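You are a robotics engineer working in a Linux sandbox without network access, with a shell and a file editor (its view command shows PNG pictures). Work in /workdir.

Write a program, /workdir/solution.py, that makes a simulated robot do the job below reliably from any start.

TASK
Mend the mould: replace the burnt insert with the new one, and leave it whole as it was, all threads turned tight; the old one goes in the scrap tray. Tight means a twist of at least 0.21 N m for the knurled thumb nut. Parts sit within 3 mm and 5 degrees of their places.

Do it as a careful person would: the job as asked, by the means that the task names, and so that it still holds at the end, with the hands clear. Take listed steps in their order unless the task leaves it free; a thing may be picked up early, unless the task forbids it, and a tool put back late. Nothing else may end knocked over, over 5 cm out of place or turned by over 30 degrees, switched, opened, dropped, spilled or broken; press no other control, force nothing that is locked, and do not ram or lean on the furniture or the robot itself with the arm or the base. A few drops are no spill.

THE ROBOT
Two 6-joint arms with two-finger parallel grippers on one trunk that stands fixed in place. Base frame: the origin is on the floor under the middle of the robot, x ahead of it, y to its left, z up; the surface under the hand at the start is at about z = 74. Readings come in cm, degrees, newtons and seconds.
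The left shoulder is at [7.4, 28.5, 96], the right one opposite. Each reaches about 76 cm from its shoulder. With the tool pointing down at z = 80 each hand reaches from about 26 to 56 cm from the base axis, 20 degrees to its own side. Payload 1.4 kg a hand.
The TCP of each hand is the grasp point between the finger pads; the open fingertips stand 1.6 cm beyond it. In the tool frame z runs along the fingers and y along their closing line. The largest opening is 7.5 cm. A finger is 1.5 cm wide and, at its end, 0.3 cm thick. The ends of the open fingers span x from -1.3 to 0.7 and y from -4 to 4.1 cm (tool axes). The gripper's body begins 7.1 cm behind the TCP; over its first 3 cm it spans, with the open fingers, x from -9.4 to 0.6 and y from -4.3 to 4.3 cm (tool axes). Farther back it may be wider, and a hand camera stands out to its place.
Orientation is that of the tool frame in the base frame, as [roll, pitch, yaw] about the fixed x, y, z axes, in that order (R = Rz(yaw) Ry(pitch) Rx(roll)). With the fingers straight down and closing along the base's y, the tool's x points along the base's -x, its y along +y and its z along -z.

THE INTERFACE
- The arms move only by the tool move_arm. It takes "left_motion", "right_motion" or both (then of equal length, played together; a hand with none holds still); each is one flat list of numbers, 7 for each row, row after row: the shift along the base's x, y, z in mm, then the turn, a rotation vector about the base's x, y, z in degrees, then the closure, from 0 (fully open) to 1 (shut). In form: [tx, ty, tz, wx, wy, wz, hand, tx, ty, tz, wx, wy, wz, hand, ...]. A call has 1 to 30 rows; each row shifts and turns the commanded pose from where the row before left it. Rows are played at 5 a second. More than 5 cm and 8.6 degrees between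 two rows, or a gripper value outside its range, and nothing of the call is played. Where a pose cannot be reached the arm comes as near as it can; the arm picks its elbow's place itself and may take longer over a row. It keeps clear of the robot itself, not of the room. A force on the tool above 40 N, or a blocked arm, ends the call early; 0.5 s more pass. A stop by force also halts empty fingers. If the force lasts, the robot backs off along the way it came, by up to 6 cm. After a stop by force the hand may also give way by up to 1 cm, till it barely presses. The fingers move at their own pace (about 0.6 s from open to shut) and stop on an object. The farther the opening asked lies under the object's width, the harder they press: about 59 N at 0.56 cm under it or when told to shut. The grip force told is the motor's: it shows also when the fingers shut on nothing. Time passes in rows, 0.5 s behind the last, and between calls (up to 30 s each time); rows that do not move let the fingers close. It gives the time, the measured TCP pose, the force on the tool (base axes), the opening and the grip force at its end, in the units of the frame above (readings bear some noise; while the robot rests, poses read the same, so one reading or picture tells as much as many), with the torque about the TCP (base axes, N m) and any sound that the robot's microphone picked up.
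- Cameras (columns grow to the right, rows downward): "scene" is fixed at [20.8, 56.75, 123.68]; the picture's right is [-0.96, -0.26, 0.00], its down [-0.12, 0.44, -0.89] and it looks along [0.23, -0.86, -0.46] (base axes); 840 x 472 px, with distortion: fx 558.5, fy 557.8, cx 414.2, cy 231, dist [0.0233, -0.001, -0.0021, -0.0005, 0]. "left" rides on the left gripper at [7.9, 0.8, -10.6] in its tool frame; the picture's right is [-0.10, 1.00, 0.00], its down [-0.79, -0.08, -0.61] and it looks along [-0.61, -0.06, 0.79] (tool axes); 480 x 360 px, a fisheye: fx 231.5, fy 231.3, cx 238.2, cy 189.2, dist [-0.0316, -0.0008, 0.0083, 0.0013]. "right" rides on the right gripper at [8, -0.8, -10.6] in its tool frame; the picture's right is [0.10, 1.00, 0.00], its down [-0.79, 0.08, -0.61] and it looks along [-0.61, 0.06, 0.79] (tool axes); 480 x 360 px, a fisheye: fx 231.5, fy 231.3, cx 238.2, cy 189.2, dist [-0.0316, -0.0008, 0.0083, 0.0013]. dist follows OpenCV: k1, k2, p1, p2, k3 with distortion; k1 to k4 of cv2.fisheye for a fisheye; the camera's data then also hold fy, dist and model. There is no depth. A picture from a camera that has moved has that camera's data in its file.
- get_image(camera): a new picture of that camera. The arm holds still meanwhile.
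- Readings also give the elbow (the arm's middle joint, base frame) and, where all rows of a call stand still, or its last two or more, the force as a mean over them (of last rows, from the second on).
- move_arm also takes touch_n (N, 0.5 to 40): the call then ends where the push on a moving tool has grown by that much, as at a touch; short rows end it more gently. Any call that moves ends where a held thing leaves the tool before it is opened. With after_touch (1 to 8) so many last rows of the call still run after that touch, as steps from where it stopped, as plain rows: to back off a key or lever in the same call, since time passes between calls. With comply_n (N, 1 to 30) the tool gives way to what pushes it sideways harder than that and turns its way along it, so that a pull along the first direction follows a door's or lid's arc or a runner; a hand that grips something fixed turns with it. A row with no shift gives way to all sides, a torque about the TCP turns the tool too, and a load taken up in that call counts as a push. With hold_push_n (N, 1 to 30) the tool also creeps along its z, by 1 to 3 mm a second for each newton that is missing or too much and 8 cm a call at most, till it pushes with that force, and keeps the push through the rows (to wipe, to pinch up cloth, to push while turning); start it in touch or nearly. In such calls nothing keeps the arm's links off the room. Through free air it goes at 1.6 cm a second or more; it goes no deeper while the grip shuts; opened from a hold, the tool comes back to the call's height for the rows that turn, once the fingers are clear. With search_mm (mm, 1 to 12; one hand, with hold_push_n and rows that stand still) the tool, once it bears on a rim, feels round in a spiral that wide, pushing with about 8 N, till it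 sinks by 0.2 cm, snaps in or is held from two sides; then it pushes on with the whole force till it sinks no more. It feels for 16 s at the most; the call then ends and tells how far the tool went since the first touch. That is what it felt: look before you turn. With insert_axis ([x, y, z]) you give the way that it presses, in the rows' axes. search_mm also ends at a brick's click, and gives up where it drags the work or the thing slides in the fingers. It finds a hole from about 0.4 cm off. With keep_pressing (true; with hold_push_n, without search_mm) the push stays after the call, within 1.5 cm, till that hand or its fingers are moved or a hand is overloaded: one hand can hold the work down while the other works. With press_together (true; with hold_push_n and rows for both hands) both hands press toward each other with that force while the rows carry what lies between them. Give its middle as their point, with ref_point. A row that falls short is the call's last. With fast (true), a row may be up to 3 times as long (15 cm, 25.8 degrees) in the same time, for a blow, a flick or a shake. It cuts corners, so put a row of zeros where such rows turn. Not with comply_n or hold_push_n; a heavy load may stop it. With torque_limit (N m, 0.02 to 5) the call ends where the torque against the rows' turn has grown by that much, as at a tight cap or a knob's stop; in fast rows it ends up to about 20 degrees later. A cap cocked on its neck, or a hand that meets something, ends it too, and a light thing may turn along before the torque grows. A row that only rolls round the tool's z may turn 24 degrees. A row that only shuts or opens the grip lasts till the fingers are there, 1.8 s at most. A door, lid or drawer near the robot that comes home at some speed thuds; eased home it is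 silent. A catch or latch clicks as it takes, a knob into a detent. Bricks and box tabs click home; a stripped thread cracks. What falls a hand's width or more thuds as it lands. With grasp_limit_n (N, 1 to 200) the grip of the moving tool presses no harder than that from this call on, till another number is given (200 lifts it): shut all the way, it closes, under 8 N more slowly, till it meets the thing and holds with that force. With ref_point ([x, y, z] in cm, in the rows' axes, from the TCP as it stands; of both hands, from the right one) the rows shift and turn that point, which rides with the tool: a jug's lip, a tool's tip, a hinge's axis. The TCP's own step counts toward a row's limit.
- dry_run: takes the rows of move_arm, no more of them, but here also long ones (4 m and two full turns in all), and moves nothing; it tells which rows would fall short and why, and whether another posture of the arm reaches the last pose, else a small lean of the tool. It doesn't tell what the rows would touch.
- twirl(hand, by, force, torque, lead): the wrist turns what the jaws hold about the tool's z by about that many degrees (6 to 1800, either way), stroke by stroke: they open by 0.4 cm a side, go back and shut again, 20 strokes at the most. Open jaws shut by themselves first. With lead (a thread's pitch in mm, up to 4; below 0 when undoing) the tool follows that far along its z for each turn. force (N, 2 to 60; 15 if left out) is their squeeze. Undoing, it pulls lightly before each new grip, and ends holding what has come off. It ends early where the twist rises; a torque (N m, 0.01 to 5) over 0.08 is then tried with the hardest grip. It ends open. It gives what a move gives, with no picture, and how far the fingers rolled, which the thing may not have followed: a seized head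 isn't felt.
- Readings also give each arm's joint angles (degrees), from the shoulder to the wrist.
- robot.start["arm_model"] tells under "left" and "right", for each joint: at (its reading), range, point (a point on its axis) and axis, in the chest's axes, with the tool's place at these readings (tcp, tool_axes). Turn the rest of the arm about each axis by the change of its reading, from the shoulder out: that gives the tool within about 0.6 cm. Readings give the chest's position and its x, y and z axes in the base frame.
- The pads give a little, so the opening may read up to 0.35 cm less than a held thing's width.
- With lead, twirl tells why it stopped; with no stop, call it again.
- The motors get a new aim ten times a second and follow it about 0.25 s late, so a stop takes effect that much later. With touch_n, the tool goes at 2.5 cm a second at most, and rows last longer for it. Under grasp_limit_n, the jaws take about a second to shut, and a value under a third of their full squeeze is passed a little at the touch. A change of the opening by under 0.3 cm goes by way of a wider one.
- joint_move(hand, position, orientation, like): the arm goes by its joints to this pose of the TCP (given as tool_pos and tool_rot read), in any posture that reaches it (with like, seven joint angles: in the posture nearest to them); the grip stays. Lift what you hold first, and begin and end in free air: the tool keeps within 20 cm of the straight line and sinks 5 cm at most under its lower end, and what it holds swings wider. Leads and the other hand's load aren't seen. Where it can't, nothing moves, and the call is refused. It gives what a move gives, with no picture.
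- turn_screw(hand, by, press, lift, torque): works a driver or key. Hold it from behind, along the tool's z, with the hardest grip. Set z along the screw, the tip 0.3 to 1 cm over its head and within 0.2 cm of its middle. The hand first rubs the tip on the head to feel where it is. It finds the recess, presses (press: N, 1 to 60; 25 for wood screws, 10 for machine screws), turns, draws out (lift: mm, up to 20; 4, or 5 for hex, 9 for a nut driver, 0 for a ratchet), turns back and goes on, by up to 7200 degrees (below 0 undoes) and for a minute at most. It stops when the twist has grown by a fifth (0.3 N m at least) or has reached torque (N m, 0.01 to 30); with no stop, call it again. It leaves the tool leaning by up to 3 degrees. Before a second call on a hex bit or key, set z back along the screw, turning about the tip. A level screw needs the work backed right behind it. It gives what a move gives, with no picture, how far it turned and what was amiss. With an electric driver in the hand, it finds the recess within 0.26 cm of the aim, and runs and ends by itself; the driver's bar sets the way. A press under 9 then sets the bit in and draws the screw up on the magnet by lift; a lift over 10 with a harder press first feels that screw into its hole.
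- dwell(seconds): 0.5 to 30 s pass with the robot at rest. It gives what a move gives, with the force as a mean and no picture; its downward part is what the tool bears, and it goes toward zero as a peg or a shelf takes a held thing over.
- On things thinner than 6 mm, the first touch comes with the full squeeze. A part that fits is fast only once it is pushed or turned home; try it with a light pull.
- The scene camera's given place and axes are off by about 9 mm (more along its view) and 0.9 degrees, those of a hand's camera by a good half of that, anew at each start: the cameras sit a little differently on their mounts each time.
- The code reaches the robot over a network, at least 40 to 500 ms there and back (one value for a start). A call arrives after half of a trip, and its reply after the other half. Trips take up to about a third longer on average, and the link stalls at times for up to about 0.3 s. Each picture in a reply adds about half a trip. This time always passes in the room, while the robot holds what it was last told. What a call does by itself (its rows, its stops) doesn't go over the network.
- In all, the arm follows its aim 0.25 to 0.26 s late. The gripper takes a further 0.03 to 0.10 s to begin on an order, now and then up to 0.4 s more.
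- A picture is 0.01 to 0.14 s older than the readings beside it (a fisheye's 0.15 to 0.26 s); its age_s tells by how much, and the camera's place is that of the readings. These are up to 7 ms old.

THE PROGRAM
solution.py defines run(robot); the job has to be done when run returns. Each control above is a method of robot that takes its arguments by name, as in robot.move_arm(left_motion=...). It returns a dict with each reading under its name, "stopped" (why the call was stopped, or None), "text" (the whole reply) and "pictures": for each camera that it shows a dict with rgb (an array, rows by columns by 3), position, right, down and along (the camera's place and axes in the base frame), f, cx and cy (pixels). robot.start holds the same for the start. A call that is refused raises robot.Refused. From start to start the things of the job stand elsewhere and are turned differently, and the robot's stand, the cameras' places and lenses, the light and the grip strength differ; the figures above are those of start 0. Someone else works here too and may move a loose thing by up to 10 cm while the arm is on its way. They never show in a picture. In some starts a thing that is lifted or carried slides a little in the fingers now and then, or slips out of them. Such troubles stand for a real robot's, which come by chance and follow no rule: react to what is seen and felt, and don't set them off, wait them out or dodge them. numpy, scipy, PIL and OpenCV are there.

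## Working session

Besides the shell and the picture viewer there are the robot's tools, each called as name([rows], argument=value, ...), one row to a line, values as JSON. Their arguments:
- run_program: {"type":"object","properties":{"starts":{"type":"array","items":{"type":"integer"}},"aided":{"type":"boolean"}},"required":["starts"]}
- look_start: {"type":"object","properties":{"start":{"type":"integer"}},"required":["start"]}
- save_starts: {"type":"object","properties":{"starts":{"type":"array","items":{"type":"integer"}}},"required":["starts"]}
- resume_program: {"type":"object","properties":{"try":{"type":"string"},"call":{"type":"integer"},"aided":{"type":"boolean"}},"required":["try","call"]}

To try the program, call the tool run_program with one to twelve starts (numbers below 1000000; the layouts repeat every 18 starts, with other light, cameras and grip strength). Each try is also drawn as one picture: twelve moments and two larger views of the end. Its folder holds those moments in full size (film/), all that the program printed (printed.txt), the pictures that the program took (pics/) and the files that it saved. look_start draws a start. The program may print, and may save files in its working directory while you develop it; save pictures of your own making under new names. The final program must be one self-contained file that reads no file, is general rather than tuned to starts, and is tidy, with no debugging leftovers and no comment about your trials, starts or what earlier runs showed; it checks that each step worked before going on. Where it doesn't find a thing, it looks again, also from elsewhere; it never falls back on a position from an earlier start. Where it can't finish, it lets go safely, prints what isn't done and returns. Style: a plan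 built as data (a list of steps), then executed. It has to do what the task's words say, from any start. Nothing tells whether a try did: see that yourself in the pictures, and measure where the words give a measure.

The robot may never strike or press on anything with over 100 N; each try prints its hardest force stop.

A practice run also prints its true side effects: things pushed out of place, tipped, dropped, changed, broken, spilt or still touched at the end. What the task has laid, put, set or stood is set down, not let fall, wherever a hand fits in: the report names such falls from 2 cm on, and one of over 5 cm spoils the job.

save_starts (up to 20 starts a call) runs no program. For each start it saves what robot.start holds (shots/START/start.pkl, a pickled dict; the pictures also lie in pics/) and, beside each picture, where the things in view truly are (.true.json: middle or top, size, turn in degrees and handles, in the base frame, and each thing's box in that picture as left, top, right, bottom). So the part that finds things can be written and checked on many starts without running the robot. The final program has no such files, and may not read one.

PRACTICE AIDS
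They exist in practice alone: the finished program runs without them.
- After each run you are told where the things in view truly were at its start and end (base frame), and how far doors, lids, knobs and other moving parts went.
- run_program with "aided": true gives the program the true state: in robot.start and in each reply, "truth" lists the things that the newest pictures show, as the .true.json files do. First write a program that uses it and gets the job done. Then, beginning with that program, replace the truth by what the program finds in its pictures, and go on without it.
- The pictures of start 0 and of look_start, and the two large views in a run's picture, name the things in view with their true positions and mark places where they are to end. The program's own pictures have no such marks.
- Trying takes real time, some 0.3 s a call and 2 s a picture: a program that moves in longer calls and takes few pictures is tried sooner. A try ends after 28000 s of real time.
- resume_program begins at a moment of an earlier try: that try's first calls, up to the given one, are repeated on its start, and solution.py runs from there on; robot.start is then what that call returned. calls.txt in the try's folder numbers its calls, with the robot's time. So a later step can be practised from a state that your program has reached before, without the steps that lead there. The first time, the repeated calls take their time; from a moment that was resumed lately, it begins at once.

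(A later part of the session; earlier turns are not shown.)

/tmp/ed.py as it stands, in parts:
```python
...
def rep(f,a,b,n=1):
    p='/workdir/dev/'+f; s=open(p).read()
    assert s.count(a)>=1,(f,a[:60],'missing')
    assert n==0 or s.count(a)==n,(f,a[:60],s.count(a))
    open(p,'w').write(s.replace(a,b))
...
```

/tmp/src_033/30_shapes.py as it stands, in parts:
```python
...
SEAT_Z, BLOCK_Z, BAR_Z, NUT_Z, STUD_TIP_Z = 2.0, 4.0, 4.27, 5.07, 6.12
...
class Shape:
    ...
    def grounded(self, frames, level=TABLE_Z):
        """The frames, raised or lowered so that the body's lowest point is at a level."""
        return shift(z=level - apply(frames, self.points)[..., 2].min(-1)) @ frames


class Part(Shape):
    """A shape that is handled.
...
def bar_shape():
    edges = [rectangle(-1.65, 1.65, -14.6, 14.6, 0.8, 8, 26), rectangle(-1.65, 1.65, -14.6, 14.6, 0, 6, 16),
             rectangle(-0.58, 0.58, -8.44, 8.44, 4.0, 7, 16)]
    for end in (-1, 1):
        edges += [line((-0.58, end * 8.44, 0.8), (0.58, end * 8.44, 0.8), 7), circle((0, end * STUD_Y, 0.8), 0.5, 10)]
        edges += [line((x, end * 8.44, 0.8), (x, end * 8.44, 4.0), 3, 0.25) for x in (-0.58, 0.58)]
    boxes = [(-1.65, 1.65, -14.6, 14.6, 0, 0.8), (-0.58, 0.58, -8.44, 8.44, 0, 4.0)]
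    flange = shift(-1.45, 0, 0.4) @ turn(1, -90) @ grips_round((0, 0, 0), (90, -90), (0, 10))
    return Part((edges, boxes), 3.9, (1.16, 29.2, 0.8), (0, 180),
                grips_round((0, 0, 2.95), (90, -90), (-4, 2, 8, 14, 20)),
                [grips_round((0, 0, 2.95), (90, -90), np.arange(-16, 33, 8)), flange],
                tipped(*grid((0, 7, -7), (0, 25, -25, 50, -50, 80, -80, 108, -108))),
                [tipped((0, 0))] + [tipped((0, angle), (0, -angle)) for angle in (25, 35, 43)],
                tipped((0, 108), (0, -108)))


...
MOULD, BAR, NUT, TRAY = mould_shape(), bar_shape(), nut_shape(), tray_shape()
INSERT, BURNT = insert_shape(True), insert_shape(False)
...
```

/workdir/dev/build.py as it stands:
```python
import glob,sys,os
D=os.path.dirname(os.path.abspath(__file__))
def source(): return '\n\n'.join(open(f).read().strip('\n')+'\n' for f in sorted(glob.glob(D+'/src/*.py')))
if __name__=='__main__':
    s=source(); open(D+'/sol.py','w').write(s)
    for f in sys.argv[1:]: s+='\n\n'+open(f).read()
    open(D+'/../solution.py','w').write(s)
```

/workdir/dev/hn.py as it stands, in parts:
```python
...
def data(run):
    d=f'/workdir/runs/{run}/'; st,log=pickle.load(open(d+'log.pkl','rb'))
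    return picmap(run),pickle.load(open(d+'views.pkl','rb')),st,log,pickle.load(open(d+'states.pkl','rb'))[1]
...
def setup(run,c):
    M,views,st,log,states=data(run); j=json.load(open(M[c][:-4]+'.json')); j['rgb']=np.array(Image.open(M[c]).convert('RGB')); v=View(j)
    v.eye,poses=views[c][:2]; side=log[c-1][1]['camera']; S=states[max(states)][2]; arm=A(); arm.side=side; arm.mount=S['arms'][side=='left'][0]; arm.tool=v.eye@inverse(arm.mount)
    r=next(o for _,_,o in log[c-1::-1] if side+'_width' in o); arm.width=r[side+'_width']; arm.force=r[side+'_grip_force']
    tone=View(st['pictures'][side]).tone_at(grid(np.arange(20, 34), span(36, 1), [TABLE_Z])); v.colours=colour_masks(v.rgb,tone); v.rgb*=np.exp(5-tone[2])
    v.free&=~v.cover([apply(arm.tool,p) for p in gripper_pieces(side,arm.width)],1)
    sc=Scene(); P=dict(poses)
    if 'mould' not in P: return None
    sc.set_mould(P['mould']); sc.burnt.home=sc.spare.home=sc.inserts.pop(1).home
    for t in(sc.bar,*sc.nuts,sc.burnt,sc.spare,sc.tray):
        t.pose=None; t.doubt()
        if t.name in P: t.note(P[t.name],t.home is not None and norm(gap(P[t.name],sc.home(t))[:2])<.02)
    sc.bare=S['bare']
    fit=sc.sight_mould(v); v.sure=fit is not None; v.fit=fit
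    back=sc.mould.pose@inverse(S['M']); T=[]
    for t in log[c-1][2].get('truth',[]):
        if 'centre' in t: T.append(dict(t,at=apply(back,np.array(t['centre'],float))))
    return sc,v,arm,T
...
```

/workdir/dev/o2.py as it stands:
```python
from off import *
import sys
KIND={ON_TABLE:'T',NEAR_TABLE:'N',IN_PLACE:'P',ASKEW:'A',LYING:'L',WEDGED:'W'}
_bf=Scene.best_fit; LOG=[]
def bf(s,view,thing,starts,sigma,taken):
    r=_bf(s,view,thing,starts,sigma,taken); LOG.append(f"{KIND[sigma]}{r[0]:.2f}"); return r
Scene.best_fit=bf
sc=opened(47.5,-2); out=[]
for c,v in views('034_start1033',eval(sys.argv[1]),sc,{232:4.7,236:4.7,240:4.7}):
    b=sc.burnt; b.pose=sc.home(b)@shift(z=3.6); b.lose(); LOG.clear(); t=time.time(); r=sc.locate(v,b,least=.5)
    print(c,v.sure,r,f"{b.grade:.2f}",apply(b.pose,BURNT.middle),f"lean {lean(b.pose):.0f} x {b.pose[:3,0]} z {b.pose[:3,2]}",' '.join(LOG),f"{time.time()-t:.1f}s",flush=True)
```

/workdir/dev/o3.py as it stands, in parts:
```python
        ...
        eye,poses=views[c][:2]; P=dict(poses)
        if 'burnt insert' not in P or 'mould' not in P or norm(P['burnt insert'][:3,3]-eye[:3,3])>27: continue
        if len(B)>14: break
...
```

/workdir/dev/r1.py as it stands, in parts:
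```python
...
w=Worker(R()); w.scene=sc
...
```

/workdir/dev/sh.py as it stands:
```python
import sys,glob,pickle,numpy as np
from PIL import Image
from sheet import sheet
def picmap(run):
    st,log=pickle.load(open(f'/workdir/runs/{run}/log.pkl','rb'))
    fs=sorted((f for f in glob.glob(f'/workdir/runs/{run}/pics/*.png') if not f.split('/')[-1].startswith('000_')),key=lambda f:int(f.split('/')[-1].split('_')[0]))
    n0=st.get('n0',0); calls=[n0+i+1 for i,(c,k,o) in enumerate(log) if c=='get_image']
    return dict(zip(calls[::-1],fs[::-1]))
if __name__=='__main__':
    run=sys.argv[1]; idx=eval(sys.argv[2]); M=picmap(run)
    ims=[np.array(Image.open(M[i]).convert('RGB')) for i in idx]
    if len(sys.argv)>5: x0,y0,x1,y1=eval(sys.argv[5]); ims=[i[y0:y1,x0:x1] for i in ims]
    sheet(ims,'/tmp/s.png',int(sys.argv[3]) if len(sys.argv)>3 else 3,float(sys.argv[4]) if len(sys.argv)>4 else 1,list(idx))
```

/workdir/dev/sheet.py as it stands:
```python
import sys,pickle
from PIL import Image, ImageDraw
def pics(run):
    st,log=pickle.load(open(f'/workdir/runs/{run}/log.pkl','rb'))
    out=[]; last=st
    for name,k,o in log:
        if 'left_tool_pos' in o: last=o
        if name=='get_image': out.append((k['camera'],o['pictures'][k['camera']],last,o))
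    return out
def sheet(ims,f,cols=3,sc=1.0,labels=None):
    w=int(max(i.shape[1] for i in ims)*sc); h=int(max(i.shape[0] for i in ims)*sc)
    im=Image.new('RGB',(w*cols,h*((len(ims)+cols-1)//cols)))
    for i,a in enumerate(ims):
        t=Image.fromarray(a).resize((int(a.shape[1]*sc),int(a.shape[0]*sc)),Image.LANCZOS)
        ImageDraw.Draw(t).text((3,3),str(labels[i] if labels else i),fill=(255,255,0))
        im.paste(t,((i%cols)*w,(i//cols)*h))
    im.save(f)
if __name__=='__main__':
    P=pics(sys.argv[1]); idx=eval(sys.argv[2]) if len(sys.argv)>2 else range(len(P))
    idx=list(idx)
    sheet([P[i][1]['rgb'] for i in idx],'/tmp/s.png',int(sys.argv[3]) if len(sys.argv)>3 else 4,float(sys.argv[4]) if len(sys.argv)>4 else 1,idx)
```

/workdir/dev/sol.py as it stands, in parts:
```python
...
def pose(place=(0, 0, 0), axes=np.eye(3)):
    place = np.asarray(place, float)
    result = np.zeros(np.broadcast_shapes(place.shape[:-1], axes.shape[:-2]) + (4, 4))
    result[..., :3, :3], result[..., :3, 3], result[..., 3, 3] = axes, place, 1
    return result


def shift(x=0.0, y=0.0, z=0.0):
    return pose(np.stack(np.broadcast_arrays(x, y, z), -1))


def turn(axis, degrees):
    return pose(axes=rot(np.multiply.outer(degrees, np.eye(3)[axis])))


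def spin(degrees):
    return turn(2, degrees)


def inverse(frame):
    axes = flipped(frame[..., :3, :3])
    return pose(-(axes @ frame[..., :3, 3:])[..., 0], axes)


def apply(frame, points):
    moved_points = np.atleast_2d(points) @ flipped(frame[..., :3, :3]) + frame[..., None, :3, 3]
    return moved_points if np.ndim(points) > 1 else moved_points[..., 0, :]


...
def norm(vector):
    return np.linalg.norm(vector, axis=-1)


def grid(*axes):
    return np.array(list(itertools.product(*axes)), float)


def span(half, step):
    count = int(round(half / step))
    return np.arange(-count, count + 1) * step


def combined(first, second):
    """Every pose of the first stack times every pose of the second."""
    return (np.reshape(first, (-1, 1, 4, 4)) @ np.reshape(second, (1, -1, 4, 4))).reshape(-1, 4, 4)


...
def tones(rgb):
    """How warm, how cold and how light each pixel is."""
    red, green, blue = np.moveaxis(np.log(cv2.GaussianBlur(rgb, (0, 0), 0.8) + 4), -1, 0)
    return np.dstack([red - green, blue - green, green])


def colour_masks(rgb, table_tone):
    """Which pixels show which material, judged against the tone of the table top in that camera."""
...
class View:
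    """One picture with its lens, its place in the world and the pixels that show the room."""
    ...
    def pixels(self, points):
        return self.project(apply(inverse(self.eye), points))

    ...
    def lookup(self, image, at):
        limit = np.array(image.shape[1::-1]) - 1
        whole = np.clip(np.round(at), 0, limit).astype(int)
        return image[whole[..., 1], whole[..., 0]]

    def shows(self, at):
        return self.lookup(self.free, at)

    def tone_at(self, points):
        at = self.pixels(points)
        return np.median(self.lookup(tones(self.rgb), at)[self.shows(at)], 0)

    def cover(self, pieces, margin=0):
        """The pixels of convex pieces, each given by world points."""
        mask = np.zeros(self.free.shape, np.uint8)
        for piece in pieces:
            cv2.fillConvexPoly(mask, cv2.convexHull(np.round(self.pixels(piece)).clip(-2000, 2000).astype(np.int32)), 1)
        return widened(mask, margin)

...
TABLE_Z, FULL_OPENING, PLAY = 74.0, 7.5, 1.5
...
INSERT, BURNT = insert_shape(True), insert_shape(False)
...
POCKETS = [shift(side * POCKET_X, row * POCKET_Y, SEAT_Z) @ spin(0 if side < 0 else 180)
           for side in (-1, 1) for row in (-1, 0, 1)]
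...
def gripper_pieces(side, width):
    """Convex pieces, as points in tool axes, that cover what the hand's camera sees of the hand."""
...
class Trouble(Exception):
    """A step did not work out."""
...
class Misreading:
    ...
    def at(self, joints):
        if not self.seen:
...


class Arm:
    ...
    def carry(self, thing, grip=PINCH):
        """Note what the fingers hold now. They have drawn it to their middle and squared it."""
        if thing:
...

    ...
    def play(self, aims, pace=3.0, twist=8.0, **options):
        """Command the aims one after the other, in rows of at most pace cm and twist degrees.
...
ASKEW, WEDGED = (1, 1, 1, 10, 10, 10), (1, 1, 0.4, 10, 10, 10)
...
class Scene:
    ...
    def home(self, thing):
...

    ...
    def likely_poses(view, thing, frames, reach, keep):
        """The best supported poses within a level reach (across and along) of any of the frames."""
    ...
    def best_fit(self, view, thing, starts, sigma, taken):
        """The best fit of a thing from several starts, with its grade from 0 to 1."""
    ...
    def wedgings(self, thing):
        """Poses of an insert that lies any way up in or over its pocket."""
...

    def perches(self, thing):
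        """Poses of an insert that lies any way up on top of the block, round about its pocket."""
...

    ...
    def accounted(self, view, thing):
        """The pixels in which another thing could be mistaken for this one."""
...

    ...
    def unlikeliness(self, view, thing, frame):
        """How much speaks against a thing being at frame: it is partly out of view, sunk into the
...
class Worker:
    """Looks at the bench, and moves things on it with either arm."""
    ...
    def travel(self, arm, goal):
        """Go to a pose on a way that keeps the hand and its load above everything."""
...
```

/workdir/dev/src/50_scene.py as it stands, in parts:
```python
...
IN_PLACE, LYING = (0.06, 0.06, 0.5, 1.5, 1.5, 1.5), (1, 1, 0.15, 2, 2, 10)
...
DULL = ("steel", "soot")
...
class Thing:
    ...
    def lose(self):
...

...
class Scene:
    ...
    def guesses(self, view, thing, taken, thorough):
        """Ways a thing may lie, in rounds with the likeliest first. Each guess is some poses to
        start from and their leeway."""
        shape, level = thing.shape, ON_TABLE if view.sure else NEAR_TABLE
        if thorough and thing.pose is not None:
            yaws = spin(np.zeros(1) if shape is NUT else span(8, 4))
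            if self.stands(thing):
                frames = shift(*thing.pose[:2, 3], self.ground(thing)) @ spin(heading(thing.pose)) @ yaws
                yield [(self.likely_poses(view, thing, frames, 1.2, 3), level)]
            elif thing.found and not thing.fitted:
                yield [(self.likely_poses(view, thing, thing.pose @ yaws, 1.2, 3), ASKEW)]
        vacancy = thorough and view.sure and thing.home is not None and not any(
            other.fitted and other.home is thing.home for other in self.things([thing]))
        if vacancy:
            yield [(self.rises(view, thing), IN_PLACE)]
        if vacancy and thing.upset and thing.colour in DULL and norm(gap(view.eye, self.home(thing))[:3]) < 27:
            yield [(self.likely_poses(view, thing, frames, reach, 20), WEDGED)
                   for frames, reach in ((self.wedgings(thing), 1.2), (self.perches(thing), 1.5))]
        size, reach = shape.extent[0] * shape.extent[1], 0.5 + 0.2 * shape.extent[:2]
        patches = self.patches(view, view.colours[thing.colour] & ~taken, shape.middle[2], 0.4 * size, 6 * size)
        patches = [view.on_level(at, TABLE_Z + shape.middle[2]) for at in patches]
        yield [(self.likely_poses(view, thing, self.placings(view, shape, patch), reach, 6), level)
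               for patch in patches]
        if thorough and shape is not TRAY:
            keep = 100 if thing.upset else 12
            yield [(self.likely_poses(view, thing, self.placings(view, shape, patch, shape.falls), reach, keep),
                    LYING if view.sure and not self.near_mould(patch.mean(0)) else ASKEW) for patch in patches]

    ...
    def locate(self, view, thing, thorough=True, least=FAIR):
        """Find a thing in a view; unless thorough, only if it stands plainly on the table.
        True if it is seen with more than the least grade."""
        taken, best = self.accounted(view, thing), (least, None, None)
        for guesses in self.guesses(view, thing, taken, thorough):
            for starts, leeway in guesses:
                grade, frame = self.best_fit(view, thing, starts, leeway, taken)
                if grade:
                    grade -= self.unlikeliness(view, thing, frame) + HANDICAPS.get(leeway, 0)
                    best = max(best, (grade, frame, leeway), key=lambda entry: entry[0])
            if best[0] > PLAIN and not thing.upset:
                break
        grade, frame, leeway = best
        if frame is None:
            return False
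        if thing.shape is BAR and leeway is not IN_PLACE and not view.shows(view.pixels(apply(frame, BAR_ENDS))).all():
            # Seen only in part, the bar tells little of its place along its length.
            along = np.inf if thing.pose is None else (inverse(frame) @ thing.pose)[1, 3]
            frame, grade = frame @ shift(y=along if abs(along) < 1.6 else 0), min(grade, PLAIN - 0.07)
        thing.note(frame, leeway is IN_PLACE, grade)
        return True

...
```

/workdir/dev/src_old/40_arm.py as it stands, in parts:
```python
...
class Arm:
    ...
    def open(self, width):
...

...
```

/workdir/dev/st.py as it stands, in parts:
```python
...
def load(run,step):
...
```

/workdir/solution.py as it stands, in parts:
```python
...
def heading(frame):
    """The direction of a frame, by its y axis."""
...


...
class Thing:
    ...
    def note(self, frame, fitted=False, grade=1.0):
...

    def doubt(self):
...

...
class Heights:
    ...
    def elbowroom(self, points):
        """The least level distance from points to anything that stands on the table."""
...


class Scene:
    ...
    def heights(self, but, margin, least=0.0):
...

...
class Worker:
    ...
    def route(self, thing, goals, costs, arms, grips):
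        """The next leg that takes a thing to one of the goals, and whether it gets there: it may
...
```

```bash
cd /workdir/dev; grep -n "alike" src/*.py | cut -c1-170; cat > o4.py <<'E'
from hn import *
runs=sorted(d.split('/')[-1] for d in glob.glob('/workdir/runs/03[02]_start*'))[int(sys.argv[1])::2]
for run in runs:
    M,views,st,log,states=data(run); R=[]
    cs=[c for c in sorted(views)[20:] if c in M and 'burnt insert' in dict(views[c][1]) and norm(dict(views[c][1])['burnt insert'][:3,3]-views[c][0][:3,3])<33]
    for c in cs[::max(1,len(cs)//14)]:
        eye,poses=views[c][:2]; P=dict(poses)
        side=log[c-1][1]['camera']; j=json.load(open(M[c][:-4]+'.json')); j['rgb']=np.array(Image.open(M[c]).convert('RGB')); v=View(j); v.eye=eye
        tone=View(st['pictures'][side]).tone_at(grid(np.arange(20, 34), span(36, 1), [TABLE_Z])); col=colour_masks(v.rgb,tone)
        tool=eye@inverse(states[max(states)][2]['arms'][side=='left'][0]); r=next(o for _,_,o in log[c-1::-1] if side+'_width' in o)
        v.free&=~v.cover([apply(tool,p) for p in gripper_pieces(side,r[side+'_width'])],1)
        light=tones(v.rgb)[...,2]-tone[2]; light-=np.median(light[col['table']])
        T=P['burnt insert']; at=v.pixels(apply(T,BURNT.filling)); ok=v.shows(at)
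        if ok.mean()<.8 or T[2,3]>75.5 and norm(T[:2,3]-P['mould'][:2,3])<5: continue
        R.append([v.lookup(col['soot']&(light<th),at[ok]).mean() for th in(-.45,-.6,-.7)])
    R=np.array(R)
    if len(R): R=R[R[:,0]>.6]
    if len(R): print(run,len(R),'mean',R.mean(0),'worst loss',(R[:,:1]-R).max(0),flush=True)
E
python3 o4.py 0 > /tmp/a.txt 2>&1 & python3 o4.py 1 > /tmp/b.txt 2>&1; wait; sort /tmp/a.txt /tmp/b.txt | cut -c1-200 | head -50
```

```text
src/30_shapes.py:52:    weight is in N, widths are those between jaws that close along its x, y and z, and alike are
src/30_shapes.py:59:    def __init__(self, shape, weight, widths, alike, grips, odd_grips, falls, stages, halfway):
src/30_shapes.py:61:        self.weight, self.widths, self.alike = weight, widths, spin(np.array(alike, float))
src/30_shapes.py:175:LOOKALIKES = {NUT: spin(np.arange(360)), BAR: BAR.alike, INSERT: INSERT.alike,
src/50_scene.py:227:        alike = ~(view.colours["table"] | view.colours["red"]) if thing.colour in DULL else view.colours[thing.colour]
src/50_scene.py:228:        spill = (alike & round_about).sum() / (round_about.sum() + 30)
src/60_moves.py:167:        best, sources = NO_LEG, shift(z=max(sunk, 0)) @ thing.pose @ thing.shape.alike
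src/60_moves.py:169:            taking = self.effort(arm, thing, sources, grips) + 0.02 * np.abs(heading(thing.shape.alike))[:, None]
src/60_moves.py:262:        alike = thing.pose @ LOOKALIKES[thing.shape]
src/60_moves.py:263:        changes = gap(planned, alike)
src/60_moves.py:265:        thing.pose = alike[nearest]
030_start340 5 mean [0.78 0.66 0.63] worst loss [0.   0.24 0.26]
030_start370 9 mean [0.97 0.97 0.97] worst loss [0.   0.   0.04]
030_start371 7 mean [0.88 0.88 0.88] worst loss [0.   0.02 0.04]
030_start372 5 mean [0.81 0.74 0.71] worst loss [0.   0.17 0.19]
030_start373 2 mean [0.93 0.92 0.91] worst loss [0.   0.02 0.04]
030_start374 2 mean [0.91 0.84 0.83] worst loss [0.   0.09 0.11]
030_start375 8 mean [0.75 0.75 0.74] worst loss [0.   0.   0.02]
030_start376 6 mean [0.85 0.82 0.81] worst loss [0.   0.07 0.07]
030_start377 2 mean [0.94 0.91 0.9 ] worst loss [0.   0.06 0.07]
030_start378 4 mean [0.89 0.85 0.78] worst loss [0.   0.06 0.28]
030_start379 5 mean [0.74 0.71 0.7 ] worst loss [0.   0.07 0.09]
030_start380 5 mean [0.84 0.83 0.8 ] worst loss [0.   0.04 0.09]
032_start370 2 mean [0.74 0.73 0.73] worst loss [0.   0.02 0.02]
032_start375 5 mean [0.86 0.85 0.84] worst loss [0.   0.02 0.07]
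032_start376 8 mean [0.85 0.83 0.8 ] worst loss [0.   0.04 0.19]
032_start379 7 mean [0.85 0.83 0.78] worst loss [0.   0.07 0.31]
032_start381 5 mean [0.94 0.94 0.93] worst loss [0.   0.02 0.06]
032_start382 4 mean [0.83 0.82 0.81] worst loss [0.   0.04 0.06]
032_start383 2 mean [0.85 0.85 0.85] worst loss [0. 0. 0.]
032_start384 3 mean [0.77 0.77 0.76] worst loss [0.   0.02 0.04]
032_start385 6 mean [0.8  0.77 0.73] worst loss [0.   0.06 0.17]
032_start386 4 mean [0.96 0.94 0.93] worst loss [0.   0.04 0.04]
032_start387 6 mean [0.85 0.84 0.83] worst loss [0.   0.02 0.04]
032_start388 5 mean [0.78 0.77 0.74] worst loss [0.   0.04 0.06]
```

```bash
cd /workdir/dev; sed -e 's/^sc=opened(47.5,-2); out=\[\]/sc=opened(47.5,-2); TH=float(sys.argv[2])/' -e 's/    b=sc.burnt; /    light=tones(v.raw)[...,2]-v.tone[2]; light-=np.median(light[v.colours["table"]]); v.colours["soot"]\&=light<TH\n    b=sc.burnt; /' o2.py > o5.py; sed -i 's/self.home(thing))\[:3\]) < 27/self.home(thing))[:3]) < 31/' src/50_scene.py; python3 build.py; cp solution_033.py ../solution.py; C="[201,203,205,207,221,232,236,244,246,248,250,259,261,263,265,269]"; python3 o5.py $C -0.45 > /tmp/a.txt 2>&1 & python3 o5.py $C -0.7 > /tmp/b.txt 2>&1; wait; cat /tmp/a.txt /tmp/b.txt | sed -E 's/ x \[[^]]*\]//; s/ [TL]0\.[0-9]+//g' | cut -c1-220
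```

```text
201 True True 0.57 [43.74 -0.57 80.02] lean 105 z [ 0.07  0.96 -0.26] P0.00 W0.87 W0.85 5.8s
203 True True 0.75 [42.65 -1.61 79.2 ] lean 176 z [-0.06  0.05 -1.  ] P0.00 W0.79 W0.87 4.3s
205 True True 0.85 [42.67 -1.44 79.94] lean 1 z [0.   0.01 1.  ] P0.00 W0.79 W0.93 3.0s
207 True True 0.63 [44.33 -2.15 78.14] lean 3 z [-0.02 -0.05  1.  ] P0.64 7.9s
221 True False 0.00 [44.4 -2.  81.6] lean 0 z [0. 0. 1.] P0.00 1.3s
232 True True 0.81 [42.84 -1.32 79.97] lean 2 z [-0.03  0.02  1.  ] P0.64 W0.83 W0.88 6.5s
236 True True 0.78 [42.85 -1.29 79.93] lean 2 z [-0.03  0.01  1.  ] P0.67 W0.85 W0.86 6.1s
244 True True 0.77 [42.91  0.41 79.37] lean 91 z [ 0.12  0.99 -0.02] P0.00 W0.72 W0.87 5.5s
246 True True 0.83 [42.88  0.57 79.44] lean 90 z [0.11 0.99 0.01] P0.64 W0.79 W0.93 6.3s
248 True True 0.81 [42.71  0.38 79.48] lean 89 z [0.11 0.99 0.01] P0.00 W0.82 W0.90 4.5s
250 True False 0.00 [44.4 -2.  81.6] lean 0 z [0. 0. 1.] P0.00 5.4s
259 True True 0.62 [44.47 -2.04 78.28] lean 2 z [ 0.02 -0.02  1.  ] P0.63 3.7s
261 True False 0.00 [44.4 -2.  81.6] lean 0 z [0. 0. 1.] P0.00 1.3s
263 True True 0.83 [42.83  0.63 79.45] lean 89 z [0.12 0.99 0.02] P0.00 W0.76 W0.93 5.6s
265 True True 0.80 [42.61  0.7  79.43] lean 95 z [ 0.06  0.99 -0.09] P0.00 W0.89 W0.89 7.6s
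269 True True 0.78 [42.94  0.6  79.5 ] lean 89 z [0.11 0.99 0.02] P0.00 W0.66 W0.87 4.6s
201 True True 0.57 [43.74 -0.57 80.02] lean 105 z [ 0.07  0.96 -0.26] P0.00 W0.87 W0.85 5.8s
203 True True 0.74 [42.65 -1.61 79.2 ] lean 176 z [-0.06  0.05 -1.  ] P0.00 W0.75 W0.85 5.6s
205 True True 0.85 [42.67 -1.44 79.94] lean 1 z [0.   0.01 1.  ] P0.00 W0.79 W0.93 10.4s
207 True True 0.60 [44.33 -2.15 78.14] lean 3 z [-0.02 -0.05  1.  ] P0.61 2.0s
221 True False 0.00 [44.4 -2.  81.6] lean 0 z [0. 0. 1.] P0.00 0.1s
232 True True 0.76 [42.45 -1.34 79.49] lean 88 z [-1.   -0.02  0.03] P0.64 W0.82 W0.85 6.7s
236 True True 0.76 [42.85 -1.29 79.93] lean 2 z [-0.03  0.01  1.  ] P0.67 W0.82 W0.84 5.5s
244 True True 0.77 [42.91  0.41 79.37] lean 91 z [ 0.12  0.99 -0.02] P0.00 W0.72 W0.87 7.3s
246 True True 0.83 [42.88  0.57 79.44] lean 90 z [0.11 0.99 0.01] P0.56 W0.75 W0.93 7.4s
248 True True 0.81 [42.71  0.38 79.48] lean 89 z [0.11 0.99 0.01] P0.00 W0.82 W0.90 10.4s
250 True False 0.00 [44.4 -2.  81.6] lean 0 z [0. 0. 1.] P0.00 1.2s
259 True True 0.58 [44.47 -2.05 78.32] lean 2 z [ 0.02 -0.02  1.  ] P0.59 3.5s
261 True True 0.64 [44.45 -2.03 78.13] lean 1 z [ 0.01 -0.01  1.  ] P0.65 3.7s
263 True True 0.83 [42.83  0.63 79.45] lean 89 z [0.12 0.99 0.02] P0.00 W0.72 W0.93 7.7s
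265 True True 0.80 [42.61  0.7  79.43] lean 95 z [ 0.06  0.99 -0.09] P0.00 W0.87 W0.89 5.2s
269 True True 0.78 [42.94  0.6  79.5 ] lean 89 z [0.11 0.99 0.02] P0.00 W0.64 W0.87 3.5s
```

```bash
cd /workdir/dev; cat > o6.py <<'E'
from hn import *
runs=sorted(d.split('/')[-1] for d in glob.glob('/workdir/runs/032_start*'))[int(sys.argv[1])::2]
for run in runs:
    M,views,st,log,states=data(run); cs=[]
    for c in sorted(views)[20:]:
        if c not in M: continue
        eye,poses=views[c][:2]; P=dict(poses); home=apply(P['mould']@POCKETS[1],np.zeros(3))
        if norm(home-eye[:3,3])>31 or c<states[4][0] or c>states[6][0]: continue
        back=P['mould']@inverse(states[max(states)][2]['M']); T=[(t['name'],apply(back,np.array(t['centre'],float))) for t in log[c-1][2].get('truth',[]) if 'centre' in t]
        if any(n in('insert','burnt insert') and norm(p[:2]-home[:2])<5.5 for n,p in T): continue
        cs.append(c)
    for c in cs[::max(1,len(cs)//3)][:3]:
        sc,v,arm,T=setup(run,c); o=[]
        if not v.sure: continue
        for t in(sc.burnt,sc.spare):
            tk=sc.accounted(v,t)
            for fr,re in((sc.wedgings(t),1.2),(sc.perches(t),1.5)):
                keep=t.pose; t.pose=sc.home(t)@shift(z=3.6)
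                g,f=sc.best_fit(v,t,sc.likely_poses(v,t,fr,re,20),WEDGED,tk); o.append(g-.07-sc.unlikeliness(v,t,f) if g else 0); t.pose=keep
        print(run,c,f"{norm(sc.home(t)[:3,3]-v.eye[:3,3]):.0f}cm",np.array(o),flush=True)
E
timeout 550 python3 o6.py 0 > /tmp/a.txt 2>&1 & timeout 550 python3 o6.py 1 > /tmp/b.txt 2>&1; wait; sort /tmp/a.txt /tmp/b.txt | cut -c1-200 | head -50
```

```text
032_start370 221 29cm [0.63 0.58 0.63 0.73]
032_start370 230 25cm [ 0.45 -0.02  0.35  0.33]
032_start375 213 28cm [0.57 0.19 0.71 0.59]
032_start375 224 23cm [0.68 0.48 0.55 0.35]
032_start376 238 28cm [0.61 0.28 0.69 0.56]
032_start376 278 21cm [0.45 0.   0.56 0.41]
032_start379 217 29cm [0.6  0.51 0.81 0.79]
032_start381 230 28cm [0.64 0.63 0.69 0.8 ]
032_start381 235 21cm [0.65 0.59 0.7  0.7 ]
032_start381 243 20cm [0.61 0.58 0.68 0.72]
032_start382 242 29cm [0 0 0 0]
032_start386 221 27cm [0.52 0.   0.54 0.33]
032_start386 253 30cm [0.62 0.5  0.75 0.73]
032_start387 218 28cm [0.43 0.36 0.48 0.43]
032_start387 225 28cm [0 0 0 0]
032_start387 238 21cm [0 0 0 0]
032_start388 204 23cm [0 0 0 0]
032_start388 206 23cm [0 0 0 0]
032_start388 210 23cm [0 0 0 0]
```

```bash
cd /workdir/dev; sed -i 's/self.home(thing))\[:3\]) < 31/self.home(thing))[:3]) < 27/' src/50_scene.py; cat > /tmp/e.py <<'E'
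from ed import *
f='src/30_shapes.py'
rep(f,'''    return Part((edges, boxes), 3.9, (1.16, 29.2, 0.8), (0, 180),''','''    return Part((edges, boxes), 3.9, (1.16, 29.2, 0.8), [0],''')
rep(f,'''np.arange(-16, 33, 8)), flange],''','''np.arange(-16, 33, 8)), combined(spin([0, 180]), flange)],''')
rep(f,'BAR: BAR.alike, INSERT','BAR: spin([0, 180]), INSERT')
rep(f,'''and alike are
    the turns that leave it as it is. grips''','''and alike are
    the turns that make no difference. grips''')
rep('src/50_scene.py','''        if thing.shape is BAR and leeway is not IN_PLACE and not view''','''        if thing.shape is BAR and thing.pose is not None and frame[:3, 1] @ thing.pose[:3, 1] < 0:
            frame = frame @ spin(180)  # its ends look the same, and it is to go back the same way round
        if thing.shape is BAR and leeway is not IN_PLACE and not view''')
E
PYTHONPATH=.:$PYTHONPATH python3 /tmp/e.py; sed -n 49,58p src/30_shapes.py; cat r1.py | head -40; cat > x_perch.py <<'E'
# ---- experiment: drop inserts on the block near their pocket, to practise the recovery
PE={}
_skirt=Worker.skirt
def skirt(self,arm,tool):
    t=arm.load
    if t.colour in DULL and PE.get(t.name,0)<1:
        PE[t.name]=PE.get(t.name,0)+1
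        rng=np.random.default_rng(int(abs(self.link.robot.start['right_tool_pos'][0]*1e5))+len(t.name))
        now=arm.tool@arm.hold; at=apply(self.scene.home(t),np.array([rng.uniform(-2.5,.6),rng.uniform(-3,3),0]))
        axes=(spin(rng.uniform(-15,15))@turn(0,rng.uniform(-10,10))@turn(1,rng.uniform(-10,10))@(tool@arm.hold))[:3,:3]
        goal=t.shape.grounded(pose(at,axes)@shift(*-t.shape.middle),TABLE_Z+BLOCK_Z+2.2)
        self.travel(arm,goal@inverse(arm.hold)); tr('INJECT',t.name,pz(arm.tool@arm.hold))
        o=arm.opening; arm.play([o+2.2]*4+[o])
        t.pose=arm.tool@arm.hold; t.lose(); arm.carry(None); raise Trouble(f'the {t.name} was let go for practice')
    _skirt(self,arm,tool)
Worker.skirt=skirt
E
```

```text
class Part(Shape):
    """A shape that is handled.

    weight is in N, widths are those between jaws that close along its x, y and z, and alike are
    the turns that make no difference. grips are tool poses for when it stands upright; odd_grips
    (a stack for each closing line) serve when it has fallen. falls are the ways it may then lie.
    stages are the turns from which it comes upright when let go, the best first, and halfway
    those from which it comes to lie on its side.
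    """

"""offline: repeated righting from many fallen poses"""
import sys; sys.path.insert(0,'/workdir/dev')
import os; os.chdir('/workdir/dev')
from hn import *
run='026_start340'
M,views,st,log,states=data(run)
sc,v,arm,T=setup(run,300)
class R:
    start=st; Refused=Exception
w=Worker(R()); w.scene=sc
S=states[max(states)][2]
for a,x in zip(w.arms,S['arms']):
    a.mount=x[0]; seen=x[4]; a.misreading.seen=seen[:-1]; a.misreading.learn(*seen[-1])
sc.nuts[1].pose=None; sc.nuts[1].doubt()
def settle(th,f):
    l=float(lean(f)); sh=th.shape
    up=f[:3,2]; ax=np.cross([0,0,1],up); ax=ax/(norm(ax)+1e-9)
    if sh is NUT: to=0 if l<28 else 47 if l<70 else 90 if l<125 else 180
    elif sh is INSERT: to=0 if l<30 else 90 if l<135 else 180
    else: to=0 if l<45 else 108
    return sh.grounded(nudged(f,np.r_[0,0,0,ax*(to-l)]))
def trial(th,x,y,yaw,fall):
    th.note(th.shape.grounded(shift(x,y,0)@spin(yaw)@tipped(fall)[0])); out=[]; t=time.process_time()
    for i in range(4):
        if lean(th.pose)<4: break
        try: l=w.righting(th)
        except Trouble: out.append('X'); break
        tl=lambda T:-np.degrees(np.arcsin(T[2,0]))
        out.append(f"{l.arm.side[0]}{l.cost:.0f} t{tl(l.source@l.grip):.0f}>{tl(l.goal@l.grip):.0f} lean{lean(l.goal):.0f}@{l.goal[0,3]:.0f},{l.goal[1,3]:.0f}")
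        th.note(settle(th,l.goal))
    print(th.name[:5],(x,y),yaw,fall,'OK ' if lean(th.pose)<4 else 'BAD',' | '.join(out),f"{time.process_time()-t:.1f}s",flush=True)
if __name__=='__main__':
    th={'n':sc.nuts[1],'i':sc.spare,'b':sc.bar}[sys.argv[1]]
    for x,y in eval(sys.argv[2]):
        for fall in eval(sys.argv[4]):
            for yaw in eval(sys.argv[3]): trial(th,x,y,yaw,fall)
```

```bash
cd /workdir/dev; cat > r2.py <<'E'
"""offline: routes of the bar from the table to its home, the same way round"""
from r1 import *
b=sc.bar; home=sc.home(b); print('home',home[:3,3])
for t in(*sc.nuts,): t.pose=None; t.doubt()
for x,y in eval(sys.argv[1]):
    for yaw in(-35,-15,0,15,35):
        b.note(shift(x,y,TABLE_Z)@spin(yaw)); out=[]; t=time.process_time()
        if sc.heights([b],0).elbowroom(apply(b.pose,BAR.points))<.3: continue
        for i in range(4):
            try: l,direct=w.route(b,home[None],[0],w.arms,BAR.grips)
            except Trouble: out.append('X'); direct=False; break
            out.append(f"{l.arm.side[0]}{l.cost:.0f}@{l.goal[0,3]:.0f},{l.goal[1,3]:.0f},{heading(l.goal):.0f}")
            if direct: break
            b.note(BAR.grounded(l.goal))
        print((x,y),yaw,'OK ' if direct else 'BAD',' | '.join(out),f"{time.process_time()-t:.1f}s",flush=True)
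E
timeout 500 python3 r2.py "[(25,-30),(25,-20),(25,-10),(29,-30)]" > /tmp/a.txt 2>&1 & timeout 500 python3 r2.py "[(29,-20),(29,-10),(33,-20),(33,-35),(40,-44)]" > /tmp/b.txt 2>&1; wait; cat /tmp/a.txt /tmp/b.txt | cut -c1-160 | head -50; python3 r1.py b "[(32,-20)]" "[0,20]" "[(0,108),(0,-108)]" | cut -c1-200; cp solution_033.py ../solution.py
```

```text
home [ 47.34 -12.2   78.27]
(25, -30) -15 OK  r0@47,-12,-4 0.1s
(25, -30) 0 OK  r0@47,-12,-4 0.1s
(25, -30) 15 OK  r0@47,-12,-4 0.1s
(25, -20) -15 OK  r0@47,-12,-4 0.1s
(25, -20) 0 OK  r0@47,-12,-4 0.1s
(25, -20) 15 OK  r0@47,-12,-4 0.1s
(25, -10) -15 OK  r0@47,-12,-4 0.1s
(25, -10) 0 OK  r0@47,-12,-4 0.1s
(25, -10) 15 OK  r0@47,-12,-4 0.1s
(29, -30) -35 OK  r0@47,-12,-4 0.1s
(29, -30) -15 OK  r0@47,-12,-4 0.1s
(29, -30) 0 OK  r0@47,-12,-4 0.1s
(29, -30) 15 OK  r0@47,-12,-4 0.1s
(29, -30) 35 OK  r6@47,-12,-4 0.1s
home [ 47.34 -12.2   78.27]
(29, -20) -35 OK  r0@47,-12,-4 0.1s
(29, -20) -15 OK  r0@47,-12,-4 0.1s
(29, -20) 0 OK  r0@47,-12,-4 0.1s
(29, -20) 15 OK  r0@47,-12,-4 0.1s
(29, -20) 35 OK  r0@47,-12,-4 0.1s
(29, -10) -35 OK  r0@47,-12,-4 0.1s
(29, -10) -15 OK  r0@47,-12,-4 0.1s
(29, -10) 0 OK  r0@47,-12,-4 0.1s
(29, -10) 15 OK  r0@47,-12,-4 0.1s
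(29, -10) 35 OK  r0@47,-12,-4 0.1s
(33, -20) -15 OK  r0@47,-12,-4 0.1s
(33, -20) 0 OK  r0@47,-12,-4 0.1s
(33, -20) 15 OK  r0@47,-12,-4 0.1s
(33, -20) 35 OK  r0@47,-12,-4 0.1s
(33, -35) -15 OK  r0@47,-12,-4 0.1s
(33, -35) 0 OK  r0@47,-12,-4 0.1s
(33, -35) 15 OK  r3@47,-12,-4 0.1s
(33, -35) 35 OK  r6@47,-12,-4 0.1s
clamp (32, -20) 0 (0, 108) OK  r25 t-0>0 lean35@36,-36 0.8s
clamp (32, -20) 20 (0, 108) OK  r24 t-0>0 lean35@36,-36 0.7s
clamp (32, -20) 0 (0, -108) OK  r25 t-0>0 lean35@36,-42 0.5s
clamp (32, -20) 20 (0, -108) OK  r25 t-0>0 lean35@36,-42 0.5s
```

```bash
cd /workdir/dev; echo '{"last":7}' > cfg.json; python3 build.py x_dev.py x_perch.py
```

```text
(no output)
```

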